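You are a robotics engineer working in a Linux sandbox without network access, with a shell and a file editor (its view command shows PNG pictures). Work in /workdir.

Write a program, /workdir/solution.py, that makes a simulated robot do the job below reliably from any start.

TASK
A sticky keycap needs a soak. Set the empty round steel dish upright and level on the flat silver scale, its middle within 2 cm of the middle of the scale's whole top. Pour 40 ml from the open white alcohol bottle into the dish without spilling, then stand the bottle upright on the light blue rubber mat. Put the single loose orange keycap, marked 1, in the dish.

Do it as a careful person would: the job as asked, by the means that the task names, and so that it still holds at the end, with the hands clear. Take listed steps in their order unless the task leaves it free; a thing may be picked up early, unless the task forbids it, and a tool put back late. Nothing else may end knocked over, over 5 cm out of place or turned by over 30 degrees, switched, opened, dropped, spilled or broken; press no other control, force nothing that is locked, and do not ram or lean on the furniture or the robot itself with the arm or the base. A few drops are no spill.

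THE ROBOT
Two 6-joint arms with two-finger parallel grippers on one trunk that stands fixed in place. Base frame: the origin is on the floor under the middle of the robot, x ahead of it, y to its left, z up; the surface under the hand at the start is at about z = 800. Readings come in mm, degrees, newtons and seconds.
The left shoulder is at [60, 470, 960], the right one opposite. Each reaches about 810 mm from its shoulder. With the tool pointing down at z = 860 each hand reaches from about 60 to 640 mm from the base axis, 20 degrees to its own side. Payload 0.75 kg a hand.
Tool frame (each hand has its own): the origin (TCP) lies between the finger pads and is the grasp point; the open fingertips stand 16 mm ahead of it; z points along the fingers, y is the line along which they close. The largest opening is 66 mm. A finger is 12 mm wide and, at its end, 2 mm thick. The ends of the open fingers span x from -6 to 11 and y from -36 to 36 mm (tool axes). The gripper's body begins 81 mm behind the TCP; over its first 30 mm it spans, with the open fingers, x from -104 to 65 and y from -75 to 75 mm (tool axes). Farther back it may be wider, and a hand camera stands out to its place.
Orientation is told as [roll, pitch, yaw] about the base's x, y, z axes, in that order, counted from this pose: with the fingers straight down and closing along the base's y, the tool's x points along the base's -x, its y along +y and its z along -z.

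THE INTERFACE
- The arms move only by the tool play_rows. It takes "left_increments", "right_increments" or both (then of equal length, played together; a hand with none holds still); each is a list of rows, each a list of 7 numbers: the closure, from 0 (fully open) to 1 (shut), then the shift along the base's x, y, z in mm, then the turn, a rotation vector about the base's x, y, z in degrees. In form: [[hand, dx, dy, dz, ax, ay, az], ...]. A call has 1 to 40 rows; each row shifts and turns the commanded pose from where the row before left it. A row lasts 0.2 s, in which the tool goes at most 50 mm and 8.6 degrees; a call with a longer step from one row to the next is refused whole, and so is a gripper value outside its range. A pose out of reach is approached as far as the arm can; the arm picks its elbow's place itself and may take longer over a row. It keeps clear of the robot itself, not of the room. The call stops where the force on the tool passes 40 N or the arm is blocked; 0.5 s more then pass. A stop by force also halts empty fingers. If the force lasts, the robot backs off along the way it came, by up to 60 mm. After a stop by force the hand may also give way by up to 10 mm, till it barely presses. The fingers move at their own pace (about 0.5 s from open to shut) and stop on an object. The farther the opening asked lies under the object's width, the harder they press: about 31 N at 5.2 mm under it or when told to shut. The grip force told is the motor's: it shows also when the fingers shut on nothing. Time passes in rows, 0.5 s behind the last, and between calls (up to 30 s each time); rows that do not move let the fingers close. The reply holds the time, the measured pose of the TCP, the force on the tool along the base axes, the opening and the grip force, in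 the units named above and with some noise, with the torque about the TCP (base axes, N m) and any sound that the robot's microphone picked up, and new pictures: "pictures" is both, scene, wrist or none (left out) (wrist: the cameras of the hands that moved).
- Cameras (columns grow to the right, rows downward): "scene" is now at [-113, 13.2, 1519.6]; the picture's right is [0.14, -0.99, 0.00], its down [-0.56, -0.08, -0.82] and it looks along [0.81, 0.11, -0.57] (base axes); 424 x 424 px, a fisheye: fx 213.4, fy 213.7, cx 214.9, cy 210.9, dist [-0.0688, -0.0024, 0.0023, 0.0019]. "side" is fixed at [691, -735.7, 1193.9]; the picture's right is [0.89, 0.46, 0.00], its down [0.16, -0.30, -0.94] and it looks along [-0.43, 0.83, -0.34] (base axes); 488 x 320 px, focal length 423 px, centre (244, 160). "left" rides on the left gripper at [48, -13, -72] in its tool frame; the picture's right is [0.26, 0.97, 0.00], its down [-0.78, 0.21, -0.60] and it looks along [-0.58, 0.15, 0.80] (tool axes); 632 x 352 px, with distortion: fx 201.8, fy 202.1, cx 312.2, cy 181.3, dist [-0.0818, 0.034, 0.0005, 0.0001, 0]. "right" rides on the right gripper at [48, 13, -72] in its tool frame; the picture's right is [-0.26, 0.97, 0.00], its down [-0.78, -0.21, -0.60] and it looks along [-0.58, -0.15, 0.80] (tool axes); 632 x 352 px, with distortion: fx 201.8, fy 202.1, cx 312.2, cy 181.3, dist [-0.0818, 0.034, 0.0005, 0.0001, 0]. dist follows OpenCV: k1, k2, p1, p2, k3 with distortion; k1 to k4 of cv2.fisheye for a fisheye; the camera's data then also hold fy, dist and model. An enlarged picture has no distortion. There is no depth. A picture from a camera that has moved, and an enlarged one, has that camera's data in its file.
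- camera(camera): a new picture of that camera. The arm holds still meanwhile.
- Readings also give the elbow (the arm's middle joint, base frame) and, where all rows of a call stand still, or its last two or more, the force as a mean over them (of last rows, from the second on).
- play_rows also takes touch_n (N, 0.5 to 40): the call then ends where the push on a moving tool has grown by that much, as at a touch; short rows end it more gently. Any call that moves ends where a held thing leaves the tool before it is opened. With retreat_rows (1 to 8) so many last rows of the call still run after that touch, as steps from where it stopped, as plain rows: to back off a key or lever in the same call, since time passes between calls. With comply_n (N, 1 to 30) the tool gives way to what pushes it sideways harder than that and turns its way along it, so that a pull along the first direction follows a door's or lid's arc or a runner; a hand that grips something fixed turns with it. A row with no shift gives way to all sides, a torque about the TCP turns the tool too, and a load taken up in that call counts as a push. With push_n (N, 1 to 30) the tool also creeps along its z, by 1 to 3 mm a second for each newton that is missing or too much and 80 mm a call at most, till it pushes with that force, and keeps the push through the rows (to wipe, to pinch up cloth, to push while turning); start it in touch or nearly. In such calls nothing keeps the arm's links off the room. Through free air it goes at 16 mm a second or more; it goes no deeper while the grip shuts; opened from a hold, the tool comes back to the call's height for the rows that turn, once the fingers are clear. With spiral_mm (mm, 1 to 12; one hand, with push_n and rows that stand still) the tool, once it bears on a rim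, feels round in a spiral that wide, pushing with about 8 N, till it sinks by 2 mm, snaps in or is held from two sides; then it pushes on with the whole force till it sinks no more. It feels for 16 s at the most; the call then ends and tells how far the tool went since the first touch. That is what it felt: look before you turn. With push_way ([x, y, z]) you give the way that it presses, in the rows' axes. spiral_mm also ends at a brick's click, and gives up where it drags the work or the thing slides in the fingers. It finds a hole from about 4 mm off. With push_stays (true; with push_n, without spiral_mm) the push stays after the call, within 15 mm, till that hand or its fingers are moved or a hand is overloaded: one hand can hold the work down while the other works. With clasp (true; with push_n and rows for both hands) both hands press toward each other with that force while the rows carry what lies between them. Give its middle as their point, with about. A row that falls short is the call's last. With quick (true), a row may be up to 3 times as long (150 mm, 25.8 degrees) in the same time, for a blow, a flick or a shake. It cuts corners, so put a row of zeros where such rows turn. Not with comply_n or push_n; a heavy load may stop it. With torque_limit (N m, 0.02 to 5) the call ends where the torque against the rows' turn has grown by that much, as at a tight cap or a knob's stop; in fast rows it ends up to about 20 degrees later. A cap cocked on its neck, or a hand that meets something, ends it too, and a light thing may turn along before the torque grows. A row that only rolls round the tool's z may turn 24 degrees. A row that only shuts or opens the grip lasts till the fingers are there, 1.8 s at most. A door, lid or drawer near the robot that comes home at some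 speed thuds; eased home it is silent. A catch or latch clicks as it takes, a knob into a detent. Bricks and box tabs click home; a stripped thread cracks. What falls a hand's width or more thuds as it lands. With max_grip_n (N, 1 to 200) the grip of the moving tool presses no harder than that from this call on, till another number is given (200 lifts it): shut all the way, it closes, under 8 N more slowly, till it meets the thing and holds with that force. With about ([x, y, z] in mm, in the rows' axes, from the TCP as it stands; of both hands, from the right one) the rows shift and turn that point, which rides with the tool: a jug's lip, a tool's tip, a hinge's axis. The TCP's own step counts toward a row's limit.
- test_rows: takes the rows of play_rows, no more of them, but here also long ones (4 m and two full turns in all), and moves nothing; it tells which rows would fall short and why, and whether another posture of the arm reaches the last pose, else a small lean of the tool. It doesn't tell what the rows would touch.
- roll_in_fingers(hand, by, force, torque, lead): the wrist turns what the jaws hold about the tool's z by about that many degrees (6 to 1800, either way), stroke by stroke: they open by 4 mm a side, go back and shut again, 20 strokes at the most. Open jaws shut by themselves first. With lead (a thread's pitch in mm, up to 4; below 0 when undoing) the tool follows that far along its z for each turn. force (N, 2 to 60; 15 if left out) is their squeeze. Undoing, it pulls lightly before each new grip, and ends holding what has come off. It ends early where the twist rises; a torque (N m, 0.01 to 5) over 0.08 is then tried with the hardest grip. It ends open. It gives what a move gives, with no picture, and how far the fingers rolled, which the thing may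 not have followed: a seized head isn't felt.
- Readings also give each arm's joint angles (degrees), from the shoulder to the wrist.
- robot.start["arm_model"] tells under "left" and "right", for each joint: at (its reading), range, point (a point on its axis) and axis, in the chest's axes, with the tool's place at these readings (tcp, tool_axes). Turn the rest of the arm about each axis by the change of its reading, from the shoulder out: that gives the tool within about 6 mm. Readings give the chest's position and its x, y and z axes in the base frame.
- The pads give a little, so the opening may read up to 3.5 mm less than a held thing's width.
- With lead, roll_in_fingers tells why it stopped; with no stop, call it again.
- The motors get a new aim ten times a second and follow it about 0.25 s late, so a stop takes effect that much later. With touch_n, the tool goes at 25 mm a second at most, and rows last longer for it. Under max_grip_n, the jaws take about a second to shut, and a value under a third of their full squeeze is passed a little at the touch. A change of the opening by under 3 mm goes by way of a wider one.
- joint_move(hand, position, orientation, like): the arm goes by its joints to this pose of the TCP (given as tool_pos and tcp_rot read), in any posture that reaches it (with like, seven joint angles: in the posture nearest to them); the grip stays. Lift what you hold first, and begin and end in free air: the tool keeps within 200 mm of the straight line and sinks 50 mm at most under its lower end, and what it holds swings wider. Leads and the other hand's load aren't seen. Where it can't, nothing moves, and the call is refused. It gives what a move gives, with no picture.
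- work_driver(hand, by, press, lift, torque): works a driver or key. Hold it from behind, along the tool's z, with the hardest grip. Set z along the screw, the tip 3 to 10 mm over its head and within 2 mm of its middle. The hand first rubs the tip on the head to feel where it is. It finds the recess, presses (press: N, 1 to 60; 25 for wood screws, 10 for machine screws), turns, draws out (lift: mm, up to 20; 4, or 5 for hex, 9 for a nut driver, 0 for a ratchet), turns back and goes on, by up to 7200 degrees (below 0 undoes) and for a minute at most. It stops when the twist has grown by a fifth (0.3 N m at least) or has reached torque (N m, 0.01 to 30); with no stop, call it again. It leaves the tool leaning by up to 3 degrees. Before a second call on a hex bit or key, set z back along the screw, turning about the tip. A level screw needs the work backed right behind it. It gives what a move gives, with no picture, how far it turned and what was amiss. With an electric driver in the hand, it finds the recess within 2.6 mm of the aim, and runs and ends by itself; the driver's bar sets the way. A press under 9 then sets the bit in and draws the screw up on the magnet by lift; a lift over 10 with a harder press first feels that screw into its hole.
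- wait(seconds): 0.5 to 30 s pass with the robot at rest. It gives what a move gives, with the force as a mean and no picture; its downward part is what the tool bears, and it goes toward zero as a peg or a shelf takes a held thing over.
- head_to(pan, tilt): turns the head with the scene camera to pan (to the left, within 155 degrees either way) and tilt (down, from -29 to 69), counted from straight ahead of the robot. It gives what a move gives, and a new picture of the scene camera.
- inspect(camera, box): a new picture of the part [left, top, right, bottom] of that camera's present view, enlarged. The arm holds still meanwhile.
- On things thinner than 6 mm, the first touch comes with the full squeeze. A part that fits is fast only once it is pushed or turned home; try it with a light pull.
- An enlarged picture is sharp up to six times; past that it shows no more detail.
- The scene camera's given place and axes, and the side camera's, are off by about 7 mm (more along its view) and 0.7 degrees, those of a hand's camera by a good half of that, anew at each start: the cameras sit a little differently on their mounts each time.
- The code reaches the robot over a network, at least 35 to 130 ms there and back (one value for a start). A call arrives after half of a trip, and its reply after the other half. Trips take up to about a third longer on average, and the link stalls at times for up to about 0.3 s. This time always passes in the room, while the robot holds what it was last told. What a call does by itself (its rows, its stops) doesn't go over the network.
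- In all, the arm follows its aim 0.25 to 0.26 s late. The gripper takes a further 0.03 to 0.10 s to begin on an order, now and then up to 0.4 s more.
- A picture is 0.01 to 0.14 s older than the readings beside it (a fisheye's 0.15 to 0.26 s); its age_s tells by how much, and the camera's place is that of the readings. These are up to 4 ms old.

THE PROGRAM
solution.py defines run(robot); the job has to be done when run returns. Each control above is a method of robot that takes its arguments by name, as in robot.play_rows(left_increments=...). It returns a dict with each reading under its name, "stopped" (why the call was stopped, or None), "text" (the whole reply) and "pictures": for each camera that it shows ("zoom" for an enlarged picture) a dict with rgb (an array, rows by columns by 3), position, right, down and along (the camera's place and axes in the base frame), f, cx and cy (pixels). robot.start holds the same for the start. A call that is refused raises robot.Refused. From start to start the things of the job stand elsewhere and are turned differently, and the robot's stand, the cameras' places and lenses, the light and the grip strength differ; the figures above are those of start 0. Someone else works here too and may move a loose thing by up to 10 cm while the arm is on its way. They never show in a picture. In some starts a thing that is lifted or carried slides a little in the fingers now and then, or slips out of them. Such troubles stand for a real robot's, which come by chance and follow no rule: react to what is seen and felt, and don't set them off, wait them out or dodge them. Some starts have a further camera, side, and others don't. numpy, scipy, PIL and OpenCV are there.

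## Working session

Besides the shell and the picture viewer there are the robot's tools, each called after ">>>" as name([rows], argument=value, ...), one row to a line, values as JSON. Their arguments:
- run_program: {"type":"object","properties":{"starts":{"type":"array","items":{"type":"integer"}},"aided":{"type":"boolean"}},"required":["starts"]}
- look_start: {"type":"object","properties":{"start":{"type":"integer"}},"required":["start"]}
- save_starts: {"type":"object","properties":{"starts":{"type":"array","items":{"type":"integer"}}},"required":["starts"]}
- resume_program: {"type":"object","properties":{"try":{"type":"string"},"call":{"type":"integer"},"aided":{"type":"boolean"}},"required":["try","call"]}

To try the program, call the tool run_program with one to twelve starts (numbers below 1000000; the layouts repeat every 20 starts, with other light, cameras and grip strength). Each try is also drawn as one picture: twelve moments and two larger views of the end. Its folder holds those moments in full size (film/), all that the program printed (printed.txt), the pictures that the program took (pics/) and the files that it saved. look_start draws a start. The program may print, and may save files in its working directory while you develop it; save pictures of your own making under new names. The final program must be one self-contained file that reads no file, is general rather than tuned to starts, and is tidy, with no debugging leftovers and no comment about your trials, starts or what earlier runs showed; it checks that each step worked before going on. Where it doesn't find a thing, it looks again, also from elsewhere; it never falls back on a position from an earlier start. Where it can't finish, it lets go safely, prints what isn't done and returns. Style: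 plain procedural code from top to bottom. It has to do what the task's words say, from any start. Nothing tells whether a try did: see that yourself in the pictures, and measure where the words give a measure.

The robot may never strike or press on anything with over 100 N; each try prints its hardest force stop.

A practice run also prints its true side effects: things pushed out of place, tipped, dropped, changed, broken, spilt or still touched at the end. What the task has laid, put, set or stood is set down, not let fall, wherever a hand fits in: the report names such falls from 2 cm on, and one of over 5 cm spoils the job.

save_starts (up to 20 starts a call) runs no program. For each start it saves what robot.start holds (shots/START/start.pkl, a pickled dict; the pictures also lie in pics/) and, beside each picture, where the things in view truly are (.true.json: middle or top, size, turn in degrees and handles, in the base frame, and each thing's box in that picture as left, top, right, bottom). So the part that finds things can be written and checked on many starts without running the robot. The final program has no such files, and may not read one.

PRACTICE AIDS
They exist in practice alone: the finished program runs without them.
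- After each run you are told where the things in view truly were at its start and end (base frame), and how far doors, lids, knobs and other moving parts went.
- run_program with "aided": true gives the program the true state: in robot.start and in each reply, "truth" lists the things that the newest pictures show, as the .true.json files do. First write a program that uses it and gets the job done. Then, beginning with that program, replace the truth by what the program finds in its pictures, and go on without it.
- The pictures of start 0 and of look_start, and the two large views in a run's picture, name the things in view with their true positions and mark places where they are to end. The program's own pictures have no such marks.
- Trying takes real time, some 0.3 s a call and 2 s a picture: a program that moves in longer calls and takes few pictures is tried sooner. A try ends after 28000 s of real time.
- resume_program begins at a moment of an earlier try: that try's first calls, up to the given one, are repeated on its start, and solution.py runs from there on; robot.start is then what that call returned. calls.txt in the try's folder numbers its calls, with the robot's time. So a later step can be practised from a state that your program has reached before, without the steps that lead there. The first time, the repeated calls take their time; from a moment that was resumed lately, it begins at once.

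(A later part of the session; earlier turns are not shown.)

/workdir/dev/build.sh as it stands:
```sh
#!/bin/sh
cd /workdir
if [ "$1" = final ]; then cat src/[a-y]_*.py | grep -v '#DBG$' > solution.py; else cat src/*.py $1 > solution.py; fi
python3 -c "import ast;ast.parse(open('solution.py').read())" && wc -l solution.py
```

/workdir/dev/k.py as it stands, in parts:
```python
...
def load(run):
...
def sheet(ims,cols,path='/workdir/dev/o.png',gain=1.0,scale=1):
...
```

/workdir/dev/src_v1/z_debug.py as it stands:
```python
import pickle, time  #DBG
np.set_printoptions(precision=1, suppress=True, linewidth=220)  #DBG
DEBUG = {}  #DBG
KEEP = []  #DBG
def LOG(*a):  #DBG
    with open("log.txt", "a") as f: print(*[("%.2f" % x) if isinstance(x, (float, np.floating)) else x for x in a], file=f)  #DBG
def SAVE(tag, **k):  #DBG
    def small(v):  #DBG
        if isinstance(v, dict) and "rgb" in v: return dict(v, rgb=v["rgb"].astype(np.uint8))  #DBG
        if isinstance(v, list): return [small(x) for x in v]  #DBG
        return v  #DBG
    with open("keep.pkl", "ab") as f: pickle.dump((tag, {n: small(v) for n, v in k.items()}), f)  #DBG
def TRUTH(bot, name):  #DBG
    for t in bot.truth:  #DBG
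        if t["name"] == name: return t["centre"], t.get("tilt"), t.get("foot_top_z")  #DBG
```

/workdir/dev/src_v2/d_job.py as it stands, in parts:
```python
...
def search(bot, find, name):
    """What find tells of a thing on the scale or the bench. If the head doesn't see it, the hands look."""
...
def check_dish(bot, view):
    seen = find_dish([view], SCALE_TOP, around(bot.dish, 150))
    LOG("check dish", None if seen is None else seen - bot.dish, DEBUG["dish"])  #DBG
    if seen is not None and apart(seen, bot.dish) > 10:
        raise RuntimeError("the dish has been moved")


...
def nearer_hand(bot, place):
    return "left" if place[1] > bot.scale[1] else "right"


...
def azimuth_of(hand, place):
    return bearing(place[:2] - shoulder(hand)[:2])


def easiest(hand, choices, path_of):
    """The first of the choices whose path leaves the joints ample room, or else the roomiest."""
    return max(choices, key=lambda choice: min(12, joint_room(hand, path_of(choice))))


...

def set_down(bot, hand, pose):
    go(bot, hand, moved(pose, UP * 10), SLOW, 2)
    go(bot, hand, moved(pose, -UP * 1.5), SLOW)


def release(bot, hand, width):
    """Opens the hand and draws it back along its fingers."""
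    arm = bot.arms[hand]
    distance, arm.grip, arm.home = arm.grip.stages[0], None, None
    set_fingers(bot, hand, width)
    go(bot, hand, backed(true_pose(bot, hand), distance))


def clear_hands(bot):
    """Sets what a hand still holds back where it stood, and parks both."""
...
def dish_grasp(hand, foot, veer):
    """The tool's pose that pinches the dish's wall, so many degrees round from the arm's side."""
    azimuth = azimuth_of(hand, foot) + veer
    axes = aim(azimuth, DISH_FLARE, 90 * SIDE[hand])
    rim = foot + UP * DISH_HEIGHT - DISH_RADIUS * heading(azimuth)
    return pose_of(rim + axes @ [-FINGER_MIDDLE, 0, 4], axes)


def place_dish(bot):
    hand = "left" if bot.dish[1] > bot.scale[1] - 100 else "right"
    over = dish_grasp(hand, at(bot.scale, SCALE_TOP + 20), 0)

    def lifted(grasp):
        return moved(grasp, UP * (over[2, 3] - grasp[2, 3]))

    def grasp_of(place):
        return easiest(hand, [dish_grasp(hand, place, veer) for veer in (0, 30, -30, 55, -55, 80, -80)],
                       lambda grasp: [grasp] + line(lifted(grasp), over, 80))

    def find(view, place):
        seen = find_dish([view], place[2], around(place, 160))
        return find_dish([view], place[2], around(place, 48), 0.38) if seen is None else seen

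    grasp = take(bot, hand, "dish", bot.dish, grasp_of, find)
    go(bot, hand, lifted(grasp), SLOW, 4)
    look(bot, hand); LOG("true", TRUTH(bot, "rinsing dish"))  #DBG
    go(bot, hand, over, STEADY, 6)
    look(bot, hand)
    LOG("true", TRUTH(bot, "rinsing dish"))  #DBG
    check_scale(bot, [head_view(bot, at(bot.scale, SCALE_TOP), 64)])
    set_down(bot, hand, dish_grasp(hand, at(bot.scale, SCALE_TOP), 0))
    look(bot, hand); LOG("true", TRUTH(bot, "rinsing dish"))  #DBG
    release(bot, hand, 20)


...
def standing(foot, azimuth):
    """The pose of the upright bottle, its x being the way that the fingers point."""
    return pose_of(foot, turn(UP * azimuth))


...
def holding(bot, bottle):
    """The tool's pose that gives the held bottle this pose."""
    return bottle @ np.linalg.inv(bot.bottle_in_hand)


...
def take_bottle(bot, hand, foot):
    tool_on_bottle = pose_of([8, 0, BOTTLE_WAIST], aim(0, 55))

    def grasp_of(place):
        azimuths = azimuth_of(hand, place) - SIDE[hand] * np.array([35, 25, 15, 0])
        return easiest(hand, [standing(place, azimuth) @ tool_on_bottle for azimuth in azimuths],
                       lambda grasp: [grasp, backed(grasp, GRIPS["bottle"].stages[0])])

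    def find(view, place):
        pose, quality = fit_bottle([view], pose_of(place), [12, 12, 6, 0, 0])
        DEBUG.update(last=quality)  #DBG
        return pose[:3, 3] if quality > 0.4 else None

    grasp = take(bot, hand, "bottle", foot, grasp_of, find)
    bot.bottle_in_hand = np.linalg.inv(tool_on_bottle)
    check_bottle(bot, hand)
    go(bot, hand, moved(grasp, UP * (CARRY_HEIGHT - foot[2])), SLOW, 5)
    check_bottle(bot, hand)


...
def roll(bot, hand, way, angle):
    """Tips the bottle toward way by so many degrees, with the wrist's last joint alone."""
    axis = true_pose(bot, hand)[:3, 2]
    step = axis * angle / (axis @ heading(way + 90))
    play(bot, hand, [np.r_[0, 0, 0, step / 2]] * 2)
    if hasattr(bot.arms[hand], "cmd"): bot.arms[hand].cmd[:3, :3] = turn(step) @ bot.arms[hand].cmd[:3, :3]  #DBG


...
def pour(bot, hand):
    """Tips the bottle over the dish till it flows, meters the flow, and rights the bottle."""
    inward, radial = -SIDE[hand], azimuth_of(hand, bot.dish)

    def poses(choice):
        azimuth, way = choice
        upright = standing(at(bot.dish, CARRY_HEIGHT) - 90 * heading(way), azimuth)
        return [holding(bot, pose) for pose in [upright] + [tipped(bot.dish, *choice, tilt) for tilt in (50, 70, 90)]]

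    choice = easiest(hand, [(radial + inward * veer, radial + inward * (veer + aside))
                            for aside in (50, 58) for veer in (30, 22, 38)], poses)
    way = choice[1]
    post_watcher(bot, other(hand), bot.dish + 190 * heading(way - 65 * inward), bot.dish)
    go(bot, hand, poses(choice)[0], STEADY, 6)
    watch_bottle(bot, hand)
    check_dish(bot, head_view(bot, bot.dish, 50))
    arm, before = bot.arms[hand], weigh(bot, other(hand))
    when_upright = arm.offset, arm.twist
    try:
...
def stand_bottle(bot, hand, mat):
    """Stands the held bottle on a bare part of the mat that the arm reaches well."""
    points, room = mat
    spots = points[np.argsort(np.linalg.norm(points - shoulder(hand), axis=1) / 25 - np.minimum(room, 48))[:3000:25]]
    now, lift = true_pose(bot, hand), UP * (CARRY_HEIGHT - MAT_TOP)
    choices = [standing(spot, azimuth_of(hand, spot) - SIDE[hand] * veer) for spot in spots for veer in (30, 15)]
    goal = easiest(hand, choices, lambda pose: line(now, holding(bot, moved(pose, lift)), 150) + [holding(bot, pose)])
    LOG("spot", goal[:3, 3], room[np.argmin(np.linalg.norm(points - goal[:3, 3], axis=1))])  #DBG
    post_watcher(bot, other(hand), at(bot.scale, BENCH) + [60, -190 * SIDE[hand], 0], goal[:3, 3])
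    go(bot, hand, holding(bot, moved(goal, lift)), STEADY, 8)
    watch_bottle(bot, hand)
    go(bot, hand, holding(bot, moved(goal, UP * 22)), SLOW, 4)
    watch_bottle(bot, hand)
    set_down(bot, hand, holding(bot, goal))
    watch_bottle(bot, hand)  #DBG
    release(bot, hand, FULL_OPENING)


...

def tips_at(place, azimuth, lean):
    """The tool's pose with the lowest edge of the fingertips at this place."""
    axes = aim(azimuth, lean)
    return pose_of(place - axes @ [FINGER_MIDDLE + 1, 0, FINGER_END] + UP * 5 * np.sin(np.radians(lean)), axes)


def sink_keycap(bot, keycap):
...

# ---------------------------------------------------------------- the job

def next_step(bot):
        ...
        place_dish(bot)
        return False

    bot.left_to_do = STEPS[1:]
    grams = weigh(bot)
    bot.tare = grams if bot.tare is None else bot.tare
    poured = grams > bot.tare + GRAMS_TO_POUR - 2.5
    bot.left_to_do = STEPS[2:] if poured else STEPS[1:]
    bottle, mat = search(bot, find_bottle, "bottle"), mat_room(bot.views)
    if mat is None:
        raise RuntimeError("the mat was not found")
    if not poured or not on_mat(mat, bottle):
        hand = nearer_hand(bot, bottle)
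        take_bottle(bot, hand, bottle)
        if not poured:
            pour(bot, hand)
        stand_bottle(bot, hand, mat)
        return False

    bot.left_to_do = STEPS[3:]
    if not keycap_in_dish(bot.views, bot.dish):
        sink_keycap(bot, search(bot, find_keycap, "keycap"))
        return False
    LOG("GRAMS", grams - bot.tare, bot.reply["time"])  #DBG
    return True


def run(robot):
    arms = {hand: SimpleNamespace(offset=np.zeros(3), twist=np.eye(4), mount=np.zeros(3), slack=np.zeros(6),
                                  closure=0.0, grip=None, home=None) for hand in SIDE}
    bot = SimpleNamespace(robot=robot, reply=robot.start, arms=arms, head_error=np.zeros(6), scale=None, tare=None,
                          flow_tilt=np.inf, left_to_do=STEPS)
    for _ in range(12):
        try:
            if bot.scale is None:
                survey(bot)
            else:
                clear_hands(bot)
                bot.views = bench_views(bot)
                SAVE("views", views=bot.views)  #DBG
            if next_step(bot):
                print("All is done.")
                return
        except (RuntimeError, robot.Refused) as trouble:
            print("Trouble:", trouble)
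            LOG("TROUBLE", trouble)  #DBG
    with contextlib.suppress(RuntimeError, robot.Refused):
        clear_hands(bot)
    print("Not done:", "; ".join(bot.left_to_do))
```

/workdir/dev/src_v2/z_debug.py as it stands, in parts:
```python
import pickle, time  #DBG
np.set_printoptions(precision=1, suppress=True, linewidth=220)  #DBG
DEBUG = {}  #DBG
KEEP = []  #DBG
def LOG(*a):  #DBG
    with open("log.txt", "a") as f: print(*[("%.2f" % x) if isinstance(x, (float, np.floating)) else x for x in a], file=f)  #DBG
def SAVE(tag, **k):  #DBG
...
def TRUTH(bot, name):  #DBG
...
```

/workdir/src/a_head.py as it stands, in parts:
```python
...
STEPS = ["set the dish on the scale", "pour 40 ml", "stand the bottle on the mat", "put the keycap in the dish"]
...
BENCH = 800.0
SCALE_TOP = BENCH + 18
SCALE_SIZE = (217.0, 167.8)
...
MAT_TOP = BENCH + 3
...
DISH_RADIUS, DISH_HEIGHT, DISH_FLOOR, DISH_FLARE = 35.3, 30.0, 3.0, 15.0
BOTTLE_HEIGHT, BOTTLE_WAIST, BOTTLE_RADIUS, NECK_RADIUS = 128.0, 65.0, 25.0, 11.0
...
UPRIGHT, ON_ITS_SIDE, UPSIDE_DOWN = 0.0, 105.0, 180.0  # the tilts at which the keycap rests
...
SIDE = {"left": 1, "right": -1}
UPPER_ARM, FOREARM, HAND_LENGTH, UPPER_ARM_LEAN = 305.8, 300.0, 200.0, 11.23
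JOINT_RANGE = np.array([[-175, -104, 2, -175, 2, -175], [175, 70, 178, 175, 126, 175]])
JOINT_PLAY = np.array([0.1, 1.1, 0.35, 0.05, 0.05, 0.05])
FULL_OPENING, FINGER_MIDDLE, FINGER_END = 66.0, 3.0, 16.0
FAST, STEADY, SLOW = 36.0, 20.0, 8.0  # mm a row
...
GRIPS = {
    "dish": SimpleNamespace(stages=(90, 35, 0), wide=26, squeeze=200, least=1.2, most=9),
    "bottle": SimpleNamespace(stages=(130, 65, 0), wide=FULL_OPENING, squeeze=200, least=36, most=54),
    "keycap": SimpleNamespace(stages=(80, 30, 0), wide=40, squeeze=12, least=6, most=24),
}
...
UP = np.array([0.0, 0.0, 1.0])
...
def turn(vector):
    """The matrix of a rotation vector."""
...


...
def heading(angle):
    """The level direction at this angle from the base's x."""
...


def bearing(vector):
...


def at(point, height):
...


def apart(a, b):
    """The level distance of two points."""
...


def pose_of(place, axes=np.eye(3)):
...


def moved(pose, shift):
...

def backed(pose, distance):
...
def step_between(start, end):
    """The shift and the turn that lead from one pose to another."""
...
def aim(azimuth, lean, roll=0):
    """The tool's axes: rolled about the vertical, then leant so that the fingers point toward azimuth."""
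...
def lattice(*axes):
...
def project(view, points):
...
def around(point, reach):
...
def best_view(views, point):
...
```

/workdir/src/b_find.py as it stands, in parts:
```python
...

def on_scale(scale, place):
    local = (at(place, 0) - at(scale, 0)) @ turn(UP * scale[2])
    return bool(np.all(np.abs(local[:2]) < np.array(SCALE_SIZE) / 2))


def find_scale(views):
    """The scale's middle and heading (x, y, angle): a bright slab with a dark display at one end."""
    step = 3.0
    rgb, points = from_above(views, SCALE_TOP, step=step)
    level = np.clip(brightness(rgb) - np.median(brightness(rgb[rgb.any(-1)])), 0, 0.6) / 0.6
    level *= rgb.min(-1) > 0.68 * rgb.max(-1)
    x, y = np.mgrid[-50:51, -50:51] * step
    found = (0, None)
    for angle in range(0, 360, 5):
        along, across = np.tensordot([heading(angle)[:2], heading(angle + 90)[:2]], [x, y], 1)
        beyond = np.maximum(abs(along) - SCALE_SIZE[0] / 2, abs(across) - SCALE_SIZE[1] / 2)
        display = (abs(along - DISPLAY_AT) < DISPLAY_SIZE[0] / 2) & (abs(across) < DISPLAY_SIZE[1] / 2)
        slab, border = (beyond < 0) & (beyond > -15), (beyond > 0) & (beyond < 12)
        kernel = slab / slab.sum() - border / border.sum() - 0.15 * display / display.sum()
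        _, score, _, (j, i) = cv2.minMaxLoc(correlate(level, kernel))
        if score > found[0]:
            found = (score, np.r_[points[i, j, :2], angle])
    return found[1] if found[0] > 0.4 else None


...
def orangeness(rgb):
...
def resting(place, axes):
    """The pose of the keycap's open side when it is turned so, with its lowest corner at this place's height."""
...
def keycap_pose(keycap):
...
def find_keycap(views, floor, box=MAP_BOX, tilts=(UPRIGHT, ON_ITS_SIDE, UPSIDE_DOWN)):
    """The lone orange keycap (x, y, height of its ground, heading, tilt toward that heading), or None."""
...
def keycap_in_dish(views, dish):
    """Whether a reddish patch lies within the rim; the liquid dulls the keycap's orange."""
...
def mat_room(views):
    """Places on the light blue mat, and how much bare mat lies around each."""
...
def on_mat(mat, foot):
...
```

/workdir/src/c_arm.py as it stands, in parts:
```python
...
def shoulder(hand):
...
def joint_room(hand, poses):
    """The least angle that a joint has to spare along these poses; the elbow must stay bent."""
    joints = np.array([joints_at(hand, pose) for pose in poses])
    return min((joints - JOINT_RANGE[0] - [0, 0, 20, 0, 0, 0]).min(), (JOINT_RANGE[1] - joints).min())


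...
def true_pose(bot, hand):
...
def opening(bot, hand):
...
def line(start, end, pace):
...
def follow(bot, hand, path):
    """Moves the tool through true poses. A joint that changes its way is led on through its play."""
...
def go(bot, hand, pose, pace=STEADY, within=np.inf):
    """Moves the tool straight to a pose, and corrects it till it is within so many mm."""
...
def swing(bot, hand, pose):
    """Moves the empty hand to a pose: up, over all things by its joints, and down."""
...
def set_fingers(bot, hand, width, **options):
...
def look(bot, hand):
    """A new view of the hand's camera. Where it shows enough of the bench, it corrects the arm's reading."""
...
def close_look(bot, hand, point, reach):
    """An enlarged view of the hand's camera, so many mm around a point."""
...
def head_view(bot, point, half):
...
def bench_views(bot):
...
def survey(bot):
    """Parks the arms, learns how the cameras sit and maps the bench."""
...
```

```bash
cd /workdir && cat > dev/ed.py <<'E'
def sub(path, a, b):
    s=open(path).read(); assert s.count(a)==1, (path,a,s.count(a)); open(path,'w').write(s.replace(a,b))
def between(path, a, b, new):
    s=open(path).read(); i=s.index(a); j=s.index(b,i); open(path,'w').write(s[:i]+new+s[j:])
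A,B,C,D=['/workdir/src/%s.py'%n for n in('a_head','b_find','c_arm','d_job')]
E
python3 - <<'E'
exec(open('/workdir/dev/ed.py').read())
sub(C,'''    return min((joints - JOINT_RANGE[0] - [0, 0, 20, 0, 0, 0]).min(), (JOINT_RANGE[1] - joints).min())
''','''    return min((joints - JOINT_RANGE[0]).min(), (JOINT_RANGE[1] - joints).min())


def in_reach(bot, hand, path):
    """Whether the robot finds that the tool can go through these poses, even if they lay a little nearer to it."""
    poses = [true_pose(bot, hand)] + [moved(pose, [-10, 0, -4]) for pose in path]
    rows = [[0, *map(float, step_between(start, end))] for start, end in zip(poses, poses[1:])]
    text = bot.robot.test_rows(**{hand + "_increments": rows})["text"]
    if "fall short" in text: LOG("test", text[:200])  #DBG
    return "fall short" not in text


def easiest(bot, hand, choices, path_of):
    """The first of the choices whose path is in reach and leaves the joints ample room, or else the roomiest."""
    ranked = sorted(choices, key=lambda choice: -min(12, joint_room(hand, path_of(choice))))
    return next((choice for choice in ranked[:20] if in_reach(bot, hand, path_of(choice))), ranked[0])
''')
sub(C,'''along these poses; the elbow must stay bent."""''','''along these poses."""''')
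sub(A,'[[-175, -104, 2, -175, 2, -175], [175, 70, 178, 175, 126, 175]])','[[-175, -104, 32, -175, 2, -175], [175, 70, 178, 175, 126, 175]])  # the elbow stays bent')
between(D,'def easiest','def set_down','''def approach(name, grasp):
    return [backed(grasp, distance) for distance in GRIPS[name].stages]


def take(bot, hand, name, thing, grasp, find):
    """Brings the hand to a thing in stages, with a look at each, and grips it. Gives the grip's pose."""
    arm, grip, stage = bot.arms[hand], GRIPS[name], 0
    set_fingers(bot, hand, grip.wide)
    swing(bot, hand, backed(grasp, grip.stages[0]))
    arm.grip = grip
    for _ in range(9):
        seen = find(look(bot, hand), thing)
        LOG("take", name, stage, thing, seen, DEBUG.get("last"))  #DBG
        if seen is None or apart(seen, thing) > 12:
            raise RuntimeError(f"the {name} was not where it had been seen")
        grasp, thing = moved(grasp, (seen - thing)[:3]), seen
        miss = step_between(true_pose(bot, hand), backed(grasp, grip.stages[stage]))
        stage += np.linalg.norm(miss[:3]) < 2.5 + grip.stages[stage] / 8
        if stage == len(grip.stages):
            set_fingers(bot, hand, 0, max_grip_n=grip.squeeze)
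            if not grip.least < opening(bot, hand) < grip.most:
                raise RuntimeError(f"the fingers missed the {name}")
            arm.home = true_pose(bot, hand)
            return arm.home
        go(bot, hand, backed(grasp, grip.stages[stage]), STEADY, 1.5 + grip.stages[stage] / 15)
    raise RuntimeError(f"the hand could not be brought to the {name}")


''')
between(D,'''    def grasp_of(place):
        return easiest(hand, [dish_grasp''','    def find(view, place):\n        seen = find_dish','')
sub(D,'''    grasp = take(bot, hand, "dish", bot.dish, grasp_of, find)
''','''    grasp = easiest(bot, hand, [dish_grasp(hand, bot.dish, veer) for veer in (0, 30, -30, 55, -55, 80, -80)],
                    lambda pose: approach("dish", pose) + line(lifted(pose), over, 80))
    grasp = take(bot, hand, "dish", bot.dish, grasp, find)
''')
between(D,'''    def grasp_of(place):
        azimuths''','    def find(view, place):\n        pose, quality','')
sub(D,'''    grasp = take(bot, hand, "bottle", foot, grasp_of, find)
''','''    azimuths = azimuth_of(hand, foot) - SIDE[hand] * np.array([35, 25, 15, 0])
    grasp = easiest(bot, hand, [standing(foot, azimuth) @ tool_on_bottle for azimuth in azimuths],
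                    lambda pose: approach("bottle", pose))
    grasp = take(bot, hand, "bottle", foot, grasp, find)
''')
sub(D,'''    choice = easiest(hand, [(radial + inward * veer, radial + inward * (veer + aside))
                            for aside''','''    choice = easiest(bot, hand, [(radial + inward * veer, radial + inward * (veer + aside))
                                 for aside''')
sub(D,'''    goal = easiest(hand, choices, lambda pose: line(now, holding(bot, moved(pose, lift)), 150) + [holding(bot, pose)])
''','''    goal = easiest(bot, hand, choices,
                   lambda pose: line(now, holding(bot, moved(pose, lift)), 150) + [holding(bot, pose)])
''')
between(D,'def tips_at','# ---------------------------------------------------------------- the job','''def hand_points():
    """Points in the tool's frame on the fingers, opened for the keycap, and a little ahead of the gripper's body."""
    depth, x, y, side = lattice([0, 4, 8, 14, 20, 30, 45, 60], [-1, 0, 1], [0, 1], [-1, 1]).T
    fingers = np.c_[FINGER_MIDDLE + x * (7 + 0.25 * depth), side * (GRIPS["keycap"].wide / 2 + y * (4 + 0.42 * depth)),
                    FINGER_END - depth]
    return np.vstack([fingers, lattice(np.linspace(-104, 65, 9), np.linspace(-75, 75, 7), [-68])])


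def is_free(bot, hand, path):
    """Whether the hand keeps off the bench, the scale, the dish and the bottle along these poses, with ease."""
    points = np.vstack([hand_points() @ pose[:3, :3].T + pose[:3, 3] for pose in path])
    from_dish, from_bottle = (np.linalg.norm((points - foot)[:, :2], axis=1) for foot in (bot.dish, bot.bottle))
    wall = np.interp(from_dish, [DISH_RADIUS - 10, DISH_RADIUS - 3], [0, DISH_HEIGHT + 3]) + SCALE_TOP
    ground = np.select([from_bottle < BOTTLE_RADIUS + 12, from_dish < DISH_RADIUS + 5, on_scale(bot.scale, points)],
                       [MAT_TOP + BOTTLE_HEIGHT + 10, wall, SCALE_TOP], BENCH)
    return (points[:, 2] > ground - 1).all() and joint_room(hand, path) > 5


def pinch(keycap, azimuth, lean):
    """The tool's pose whose fingertips close on the keycap's widest part, just clear of the ground."""
    axes = aim(azimuth, lean)
    pose = pose_of(keycap_pose(keycap)[:3, 3] - axes @ [FINGER_MIDDLE + 1, 0, FINGER_END - 4], axes)
    lowest = min(pose[2] @ [FINGER_MIDDLE + 1 + x, 0, FINGER_END, 1] for x in (-5, 5))
    return moved(pose, UP * max(0, keycap[2] + 1.5 - lowest))


def carry_path(grasp, goal, height):
    return [pose_of(at(pose[:3, 3], height), pose[:3, :3]) for pose in (grasp, goal)] + [goal]


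def keycap_moves(bot, hand, keycap):
    """Grasps, each with a carrying height and a goal: at best upright in the dish, else on the bench to try anew.

    The hand turns the keycap by 80 degrees at most, so one that lies upside down is first laid on its side.
    """
    radial = azimuth_of(hand, keycap)
    square = radial + (keycap[3] - radial + 45) % 90 - 45
    grasps = [pinch(keycap, square + skew + quarter, lean) for skew in (0, 22, -22, 45)
              for quarter in np.roll([0, 90, -90, 180], -bot.keycap_misses) for lean in (0, 15, 30, -20, -35, 40, 48)]
    grasps = [grasp for grasp in grasps if is_free(bot, hand, approach("keycap", grasp))]
    sunk, aside = bot.dish + UP * (DISH_FLOOR + 10), at(shoulder(hand), BENCH) + 370 * heading(-32 * SIDE[hand])
    for place, tilt, slack in [(sunk, UPRIGHT, 12), (sunk, UPRIGHT, 27), (aside, ON_ITS_SIDE, 3), (aside, keycap[4], 3)]:
        radial = azimuth_of(hand, place)
        aims = [aim(radial + veer, lean) for lean in sorted(range(-35, 50, 5), key=abs)
                for veer in (0, 30, -30, 45, -45, 90, -90, 150, -150)]
        for grasp in grasps:
            in_hand = np.linalg.inv(grasp) @ keycap_pose(keycap)
            for axes in aims:
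                top = axes @ in_hand[:3, 2]
                if abs(bearing([top[2], np.hypot(top[0], top[1])]) - tilt) > slack:
                    continue
                if tilt == ON_ITS_SIDE and top @ heading(radial) < 0.6:
                    continue
                goal = resting(place, axes @ in_hand[:3, :3]) @ np.linalg.inv(in_hand)
                for height in (SCALE_TOP + 70, BENCH + 170):
                    path = carry_path(grasp, goal, height)
                    if is_free(bot, hand, path + line(*path[:2], 80)):
                        LOG("plan", place, tilt, "grasp", bearing(-grasp[:3, 0]), np.degrees(np.arcsin(-grasp[2, 0])), "goal", bearing(-goal[:3, 0]), np.degrees(np.arcsin(-goal[2, 0])), height, len(grasps))  #DBG
                        yield grasp, height, goal


def move_keycap(bot, keycap):
    """Looks closely at how the keycap lies, and makes the best move with it that is in reach."""
    hand = min(SIDE, key=lambda hand: apart(shoulder(hand), keycap))
    floor = keycap[2]
    radial = azimuth_of(hand, keycap)
    post = easiest(bot, hand, [pose_of(at(keycap, BENCH + 160) - back * heading(radial + veer), aim(radial + veer, lean))
                               for back, lean in [(130, 10), (180, 30), (90, -15)] for veer in (0, 40, -40)],
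                   lambda pose: [pose])
    swing(bot, hand, post)
    view = close_look(bot, hand, keycap[:3], 45)
    SAVE("key", view=view, truth=bot.truth, views=bot.views, rough=keycap)  #DBG
    keycap = find_keycap([view], floor, around(keycap, 40), *CHEAT(bot))
    LOG("keycap", keycap, DEBUG["last"], "true", TRUTH(bot, "number keycap"))  #DBG
    if keycap is None:
        raise RuntimeError("the keycap was not where it had been seen")
    for grasp, height, goal in itertools.islice(keycap_moves(bot, hand, keycap), 40):
        if in_reach(bot, hand, approach("keycap", grasp) + carry_path(grasp, goal, height)):
            break
    else:
        raise RuntimeError("the keycap lies out of reach")

    def find(view, place):
        return find_keycap([view], place[2], around(place, 40), [place[4]])

    bot.keycap_misses += 1
    grasp = take(bot, hand, "keycap", keycap, grasp, find)
    bot.keycap_misses = 0
    goal = DROP(bot, hand, grasp, goal)  #DBG
    lifted, over, _ = carry_path(grasp, goal, height)
    go(bot, hand, lifted, SLOW, 8)
    look(bot, hand); LOG("true", TRUTH(bot, "number keycap"))  #DBG
    check_dish(bot, head_view(bot, bot.dish, 50))
    go(bot, hand, over, STEADY, 5)
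    look(bot, hand)
    LOG("true", TRUTH(bot, "number keycap"))  #DBG
    go(bot, hand, moved(goal, UP * 22), SLOW, 2.5)
    look(bot, hand)
    go(bot, hand, goal, SLOW, 1.5)
    look(bot, hand); LOG("true", TRUTH(bot, "number keycap"), TRUTH(bot, "rinsing dish"))  #DBG
    release(bot, hand, opening(bot, hand) + 8)


''')
between(B,'def on_scale','def find_scale','''def on_scale(scale, points):
    local = (points[..., :3] - at(scale, 0)) @ turn(UP * scale[2])
    return np.all(np.abs(local[..., :2]) < np.array(SCALE_SIZE) / 2, axis=-1)


''')
sub(D,'''    bottle, mat = search(bot, find_bottle, "bottle"), mat_room(bot.views)
''','''    bot.bottle, mat = search(bot, find_bottle, "bottle"), mat_room(bot.views)
''')
sub(D,'''    if not poured or not on_mat(mat, bottle):
        hand = nearer_hand(bot, bottle)
        take_bottle(bot, hand, bottle)
''','''    if not poured or not on_mat(mat, bot.bottle):
        hand = nearer_hand(bot, bot.bottle)
        take_bottle(bot, hand, bot.bottle)
''')
sub(D,'sink_keycap(bot, search','move_keycap(bot, search')
sub(D,'flow_tilt=np.inf, left','flow_tilt=np.inf, keycap_misses=0, left')
sub(A,'wide=40, squeeze=12, least=6, most=24','wide=30, squeeze=12, least=6, most=26')
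open('/workdir/src/z_debug.py','a').write('''def CHEAT(bot): return []  #DBG
def DROP(bot, hand, grasp, goal): return goal  #DBG
''')
E
cat > dev/p3.py <<'E'
exec(open('/workdir/dev/k.py').read())
LOG=print
bot=SimpleNamespace(scale=np.array([350,70,0.]),dish=np.array([350,70,818.]),bottle=np.array([580,-104,803.]),keycap_misses=0)
for k in [(330,-200,800,0,0),(330,-200,800,0,180),(374,-274,800,2,105),(374,-274,800,32,105),(374,-274,800,62,105),(450,-58,800,42,180),(450,-58,800,170,105),(492,48,803,-14,180),(468,0,800,50,105),(620,0,803,20,180),(540,-104,803,30,0),(355,75,821,20,180),(365,60,821,20,105),(300,20,818,20,180),(250,-400,800,10,0)]:
    k=np.array(k,float); hand=min(SIDE,key=lambda h:apart(shoulder(h),k)); t=time.time()
    print(k,hand,end=' '); m=next(keycap_moves(bot,hand,k),None); print('      ',m is not None,'%.1fs'%(time.time()-t))
E
python3 dev/p3.py | paste - - | cut -c1-200
```

```text
[ 330. -200.  800.    0.    0.] right plan [350.  70. 831.] 0.0 grasp -0.0 14.999999999999998 goal 61.76255446183274 14.999999999999998 888.0 100	       True 0.4s
[ 330. -200.  800.    0.  180.] right plan [ 373.8 -273.9  800. ] 105.0 grasp -0.0 -35.0 goal 62.0 39.99999999999999 888.0 100	       True 0.2s
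[ 374. -274.  800.    2.  105.] right plan [ 373.8 -273.9  800. ] 105.0 grasp 2.0 -0.0 goal 31.999999999999993 -5.413947107721486e-16 888.0 102	       True 0.3s
[ 374. -274.  800.   32.  105.] right plan [ 373.8 -273.9  800. ] 105.0 grasp 32.0 -0.0 goal 32.00000000000001 -4.291968900247063e-16 888.0 100	       True 0.2s
[ 374. -274.  800.   62.  105.] right plan [ 373.8 -273.9  800. ] 105.0 grasp 62.0 -0.0 goal 32.0 -4.291968900247063e-16 888.0 102	       True 0.3s
[450. -58. 800.  42. 180.] right plan [ 373.8 -273.9  800. ] 105.0 grasp 42.0 39.99999999999999 goal -178.00000000000003 -35.00000000000001 888.0 41	       True 0.1s
[450. -58. 800. 170. 105.] right plan [ 373.8 -273.9  800. ] 105.0 grasp 80.0 -0.0 goal -12.999999999999998 2.616794403332933e-32 888.0 45	       True 0.1s
[492.  48. 803. -14. 180.] left plan [373.8 273.9 800. ] 105.0 grasp -14.000000000000005 39.99999999999999 goal 117.99999999999999 -35.00000000000001 888.0 27	       True 0.1s
[468.   0. 800.  50. 105.] left        False 0.1s	[620.   0. 803.  20. 180.] left plan [373.8 273.9 800. ] 105.0 grasp -48.00000000000001 48.00000000000001 goal 118.00000000000001 -25.000000000000004 
       True 0.1s	[ 540. -104.  803.   30.    0.] right        False 0.1s
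[355.  75. 821.  20. 180.] left plan [373.8 273.9 800. ] 180.0 grasp 42.0 14.999999999999998 goal -32.000000000000014 14.999999999999998 888.0 1	       True 0.1s
[365.  60. 821.  20. 105.] left        False 0.1s	[300.  20. 818.  20. 180.] left plan [373.8 273.9 800. ] 105.0 grasp 19.999999999999996 39.99999999999999 goal 118.00000000000001 -35.0 888.0 53
       True 0.1s	[ 250. -400.  800.   10.    0.] right plan [350.  70. 831.] 0.0 grasp 10.0 14.999999999999998 goal 61.76255446183274 14.999999999999998 888.0 95
       True 0.5s	
```

```bash
cd /workdir && python3 - <<'E'
exec(open('/workdir/dev/ed.py').read())
sub(D,'goal = resting(place, axes @','goal = resting(place + 14 * at(axes[:, 2], 0), axes @')
sub(D,'''    fingers = np.c_[FINGER_MIDDLE + x * (7 + 0.25 * depth), side * (GRIPS["keycap"].wide / 2 + y * (4 + 0.42 * depth)),''','''    fingers = np.c_[FINGER_MIDDLE + x * (6 + 0.25 * depth), side * (GRIPS["keycap"].wide / 2 + y * (2 + 0.42 * depth)),''')
sub(A,'wide=30, squeeze','wide=28, squeeze')
E
python3 dev/p3.py | paste - - | cut -c1-170 | head -5
cat > dev/x_drop.py <<'E'
import os
RNG = np.random.default_rng(int(time.time() * 1000) % 100000)
class Dropped(Exception): pass
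def CHEAT(bot):
    t = TRUTH(bot, "number keycap")
    return [] if t is None else [[min((0., 105., 180.), key=lambda v: abs(v - t[1]))]]
def DROP(bot, hand, grasp, goal):
    if apart(goal[:3, 3], bot.dish) > 40 or bot.rounds_left < 1 or (bot.keep_flip and np.degrees(np.arccos(-goal[2, 2])) > 38 and RNG.random() < 0.5): return goal
    lifted, over, _ = carry_path(grasp, goal, SCALE_TOP + 70)
    go(bot, hand, lifted, SLOW, 8)
    if RNG.random() < 0.5:
        far = at(shoulder(hand), SCALE_TOP + 70) + RNG.uniform(380, 480) * heading(-SIDE[hand] * RNG.uniform(35, 50))
        lean = RNG.uniform(45, 60)
        go(bot, hand, pose_of(far, aim(azimuth_of(hand, far) - 35 * SIDE[hand], lean)))
    else:
        path = line(lifted, over, STEADY)
        follow(bot, hand, path[:int(len(path) * RNG.uniform(0.3, 0.62))])
    LOG("DROP from", true_pose(bot, hand)[:3, 3])
    set_fingers(bot, hand, 40)
    bot.arms[hand].home = None
    raise Dropped()
def run(robot):
    arms = {hand: SimpleNamespace(offset=np.zeros(3), twist=np.eye(4), mount=np.zeros(3), slack=np.zeros(6), closure=0.0, grip=None, home=None) for hand in SIDE}
    bot = SimpleNamespace(robot=robot, reply=robot.start, arms=arms, head_error=np.zeros(6), scale=None, tare=40, flow_tilt=np.inf, keycap_misses=0, left_to_do=STEPS, keep_flip=False)
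    survey(bot)
    bot.dish = search(bot, find_dish, "dish")
    bot.bottle = search(bot, find_bottle, "bottle")
    for n in range(12):
        bot.rounds_left = 9 - n
        try:
            if n:
                clear_hands(bot)
                bot.views = bench_views(bot)
            truth = robot.camera(camera="scene")["truth"]
            SAVE("views", views=bot.views, truth=truth)
            LOG("ROUND", n, [(t["centre"], t["tilt"], t["yaw"]) for t in truth if "keycap" in t["name"]])
            if keycap_in_dish(bot.views, bot.dish): break
            move_keycap(bot, search(bot, find_keycap, "keycap"))
        except Dropped: pass
        except (RuntimeError, robot.Refused) as trouble:
            LOG("TROUBLE", trouble)
            if "not found" in str(trouble) or "reach" in str(trouble): break
E
dev/build.sh dev/x_drop.py; for r in 016_start53 016_start54 016_start57 016_start60 016_start63 016_start65; do t=$(grep -B8 "search keycap" runs/$r/log.txt | grep "^right t" | tail -1 | awk '{print $3}'); echo $r $(awk -v t=$t '$2+0==t+0{print $1}' runs/$r/calls.txt | head -1); done
```

```text
[ 330. -200.  800.    0.    0.] right plan [350.  70. 831.] 0.0 grasp -0.0 14.999999999999998 goal 61.76255446183274 14.999999999999998 888.0 100	       True 0.4s
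[ 330. -200.  800.    0.  180.] right plan [ 373.8 -273.9  800. ] 105.0 grasp -0.0 -35.0 goal 62.0 39.99999999999999 888.0 100	       True 0.2s
[ 374. -274.  800.    2.  105.] right plan [ 373.8 -273.9  800. ] 105.0 grasp 2.0 -0.0 goal 31.999999999999993 -5.413947107721486e-16 888.0 102	       True 0.3s
[ 374. -274.  800.   32.  105.] right plan [ 373.8 -273.9  800. ] 105.0 grasp 32.0 -0.0 goal 32.00000000000001 -4.291968900247063e-16 888.0 100	       True 0.2s
[ 374. -274.  800.   62.  105.] right plan [ 373.8 -273.9  800. ] 105.0 grasp 62.0 -0.0 goal 32.0 -4.291968900247063e-16 888.0 102	       True 0.3s
1340 solution.py
016_start53 233
016_start54 229
016_start57 226
016_start60 226
016_start63 247
016_start65 238
```

>>> resume_program(try="015_start52", call=213, aided=true)

```text
start 52: the program ran to its end; ended at 874 s after 413 calls; force stops 0; side effects: sampler/cap1 tipped; picture: runs/022_start52/film.png
truly, at the start (base frame, mm): rinsing dish middle [446.0, 312.0, 815.0], turned 168.0 degrees; parts scale pan top [368.0, 70.0, 818.0], turned -90.0 degrees; alcohol bottle middle [314.0, -115.0, 864.0], turned 154.0 degrees; silicone mat middle [590.0, 0.0, 801.0], turned -89.0 degrees; number keycap middle [330.0, -200.0, 804.0], turned -90.0 degrees; dish top [446.0, 312.0, 804.0], turned 168.0 degrees; parts scale tare button middle [264.0, 15.0, 819.0], slid to -0.0 (shut 0.0, open 2.0); parts scale middle [350.0, 70.0, 809.0], turned -90.0 degrees; board brush middle [515.0, -50.0, 807.0], turned -84.0 degrees; green row board middle [590.0, 70.0, 805.0], turned -87.0 degrees; pair of tweezers middle [600.0, -213.0, 804.0], turned -6.0 degrees
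truly, at the end (base frame, mm): rinsing dish middle [348.0, 69.0, 833.0], turned 131.0 degrees; parts scale pan top [368.0, 70.0, 818.0], turned -90.0 degrees; alcohol bottle middle [582.0, -104.0, 867.0], turned 129.0 degrees; silicone mat middle [590.0, 0.0, 801.0], turned -89.0 degrees; number keycap middle [368.0, -267.0, 808.0], turned 48.0 degrees; dish top [348.0, 69.0, 822.0], turned 131.0 degrees; leg middle [592.0, -217.0, 804.0], turned to -0.0 degrees (shut 0.0, open 4.0); pair of tweezers middle [600.0, -213.0, 804.0], turned -6.0 degrees; board brush middle [515.0, -50.0, 807.0], turned -84.0 degrees; wrapped left keyboard case middle [594.0, -414.0, 827.0], turned -90.0 degrees; parts scale tare button middle [264.0, 15.0, 819.0], slid to -0.0 (shut 0.0, open 2.0); parts scale middle [350.0, 70.0, 809.0], turned -90.0 degrees; wrapped right keyboard case middle [588.0, -547.0, 828.0], turned -90.0 degrees; led board middle [720.0, -190.0, 802.0], turned -95.0 degrees; green row board middle [590.0, 70.0, 805.0], turned -87.0 degrees; led board middle [770.0, -190.0, 802.0], turned -86.0 degrees
truly, parts that move: parts scale tare button slides from 0 (shut) to 2 (open) mm: -0 at the start, -0 to -0 on the way, -0 at the end; leg turns from 0 (shut) to 4 (open) degrees: -0 at the start, -0 to -0 on the way, -0 at the end
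```

```bash
cd /workdir; grep -E "ROUND|^keycap|^plan|DROP|TROUBLE|^true|fingers 0|^test" runs/022_start52/log.txt | cut -c1-170 | head -90
```

```text
ROUND 0 [([330.0, -200.0, 804.0], 0, -90.0)]
keycap [ 336.7 -204.5  800.     0.2    0. ] ([0.24], [0.24, 9.0, 9.0]) true ([330.0, -200.0, 804.0], 0, [800.0, 809.0])
plan [355.7  64.3 831. ] 0.00 grasp 0.24 -0.00 goal -88.96 -10.00 888.00 100
right fingers 0 16.80 10.90
DROP from [ 364.3 -170.6  886.8]
ROUND 1 [([412.0, -107.0, 804.0], 0, 35.0)]
keycap [ 419.2 -111.8  800.    35.3    0. ] ([0.18], [0.18, 9.0, 9.0]) true ([412.0, -107.0, 804.0], 0, [800.0, 809.0])
plan [355.7  64.3 831. ] 0.00 grasp 35.27 -0.00 goal -148.96 -10.00 888.00 70
right fingers 0 17.20 10.20
DROP from [ 411.4 -209.4  895.7]
ROUND 2 [([419.0, -153.0, 804.0], 180, -63.0)]
keycap [ 426.1 -157.2  800.    25.4  180. ] ([0.35], [9.0, 9.0, 0.35]) true ([419.0, -153.0, 804.0], 180, [800.0, 809.0])
plan [ 373.8 -273.9  800. ] 105.00 grasp 25.43 40.00 goal -178.00 -35.00 888.00 79
right fingers 0 17.20 9.70
true ([420.0, -154.0, 872.0], 180, [868.0, 877.0])
true ([382.0, -269.0, 884.0], 104, [874.0, 894.0])
true ([379.0, -268.0, 808.0], 106, [798.0, 818.0]) ([348.0, 69.0, 833.0], 0, [818.0, 849.0])
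ROUND 3 [([378.0, -268.0, 808.0], 105, 93.0)]
keycap None ([], [1.13, 0.41, 0.98]) true ([378.0, -268.0, 808.0], 105, [798.0, 817.0])
TROUBLE the keycap was not where it had been seen
ROUND 4 [([378.0, -268.0, 808.0], 105, 93.0)]
keycap [ 380.6 -272.5  800.     4.9  105. ] ([0.28], [9.0, 0.28, 9.0]) true ([378.0, -268.0, 808.0], 105, [798.0, 817.0])
plan [ 373.8 -273.9  800. ] 105.00 grasp 4.90 -0.00 goal 32.00 -0.00 888.00 100
right fingers 0 17.20 10.40
true ([382.0, -266.0, 881.0], 104, [871.0, 891.0])
true ([371.0, -267.0, 879.0], 107, [869.0, 889.0])
true ([373.0, -266.0, 809.0], 105, [799.0, 819.0]) ([348.0, 69.0, 833.0], 0, [818.0, 849.0])
ROUND 5 [([379.0, -262.0, 804.0], 180, 119.0)]
keycap [ 387.  -267.1  800.    30.5  180. ] ([0.46], [9.0, 9.0, 0.46]) true ([379.0, -262.0, 804.0], 180, [800.0, 809.0])
plan [ 373.8 -273.9  800. ] 105.00 grasp 30.50 -35.00 goal 62.00 40.00 888.00 100
right fingers 0 17.20 11.10
TROUBLE the right arm was stopped: stopped in row 14 (right hand): the held thing left the tool; the commanded pose is now the measured one
ROUND 6 [([369.0, -354.0, 804.0], 180, 29.0)]
keycap [ 375.3 -358.5  800.    28.1  180. ] ([0.37], [9.0, 9.0, 0.37]) true ([369.0, -354.0, 804.0], 180, [800.0, 809.0])
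plan [ 373.8 -273.9  800. ] 105.00 grasp 28.08 -35.00 goal 62.00 40.00 888.00 101
right fingers 0 17.20 11.30
true ([371.0, -353.0, 876.0], 179, [871.0, 880.0])
true ([361.0, -248.0, 870.0], 104, [860.0, 881.0])
true ([374.0, -256.0, 808.0], 105, [798.0, 818.0]) ([348.0, 69.0, 833.0], 0, [818.0, 849.0])
ROUND 7 [([373.0, -257.0, 808.0], 105, 62.0)]
keycap None ([], [2.03, 0.43, 2.13]) true ([373.0, -257.0, 808.0], 105, [798.0, 817.0])
TROUBLE the keycap was not where it had been seen
ROUND 8 [([373.0, -257.0, 808.0], 105, 62.0)]
keycap [ 377.8 -264.9  800.    61.9  105. ] ([0.23], [9.0, 0.23, 9.0]) true ([373.0, -257.0, 808.0], 105, [798.0, 817.0])
plan [ 373.8 -273.9  800. ] 105.00 grasp 61.89 -0.00 goal 32.00 -0.00 888.00 102
right fingers 0 17.20 10.30
true ([378.0, -257.0, 879.0], 105, [868.0, 889.0])
true ([371.0, -269.0, 879.0], 103, [868.0, 890.0])
true ([372.0, -267.0, 810.0], 105, [799.0, 820.0]) ([348.0, 69.0, 833.0], 0, [818.0, 849.0])
ROUND 9 [([371.0, -268.0, 808.0], 105, 14.0)]
keycap [ 374.2 -275.   800.     3.5  105. ] ([1.11], [9.0, 1.11, 9.0]) true ([371.0, -268.0, 808.0], 105, [798.0, 817.0])
plan [ 373.8 -273.9  800. ] 105.00 grasp 3.46 -0.00 goal 32.00 -0.00 888.00 103
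right fingers 0 16.80 11.80
true ([373.0, -269.0, 878.0], 105, [868.0, 888.0])
true ([370.0, -265.0, 874.0], 107, [864.0, 885.0])
true ([372.0, -266.0, 810.0], 104, [800.0, 820.0]) ([348.0, 69.0, 833.0], 0, [818.0, 849.0])
ROUND 10 [([370.0, -265.0, 808.0], 105, 42.0)]
keycap [ 374.6 -273.7  800.    43.6  105. ] ([1.0], [9.0, 1.0, 9.0]) true ([370.0, -265.0, 808.0], 105, [798.0, 817.0])
plan [ 373.8 -273.9  800. ] 105.00 grasp 43.61 -0.00 goal 32.00 -0.00 888.00 104
right fingers 0 17.20 9.70
true ([372.0, -265.0, 878.0], 105, [868.0, 888.0])
true ([373.0, -267.0, 877.0], 105, [867.0, 887.0])
true ([372.0, -267.0, 808.0], 105, [798.0, 819.0]) ([348.0, 69.0, 833.0], 0, [818.0, 849.0])
ROUND 11 [([372.0, -267.0, 808.0], 105, 16.0)]
keycap [ 375.7 -273.8  800.     7.9  105. ] ([0.85], [9.0, 0.85, 9.0]) true ([372.0, -267.0, 808.0], 105, [798.0, 817.0])
plan [ 373.8 -273.9  800. ] 105.00 grasp 7.93 -0.00 goal 32.00 -0.00 888.00 100
right fingers 0 16.80 10.50
true ([373.0, -267.0, 877.0], 105, [867.0, 887.0])
true ([370.0, -267.0, 875.0], 106, [865.0, 886.0])
true ([369.0, -267.0, 808.0], 105, [798.0, 819.0]) ([348.0, 69.0, 833.0], 0, [818.0, 849.0])
```

```bash
cd /workdir && cat > dev/k6.py <<'E'
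exec(open('/workdir/dev/k.py').read())
ims=[]
for run in sys.argv[1:]:
  for r in load(run):
    if r.tag=='key':
        T=[t for t in r.truth if 'keycap' in t['name']]
        p=np.array(r.rough[:3])+UP*5
        for v in (r.view,best_view(r.views,p)):
            mm=np.linalg.norm(v['place']-p)/v['f'][0]; h=int(26/mm)
            c=cv2.resize(cv2.getRectSubPix(v['rgb'],(2*h+1,)*2,tuple(project(v,p))),(170,170))
            ims+=[c*1.2,np.clip(orangeness(c)/0.5,0,1)*255]
sheet(ims,8)
E
python3 dev/k6.py 022
```

```text
(no output)
```

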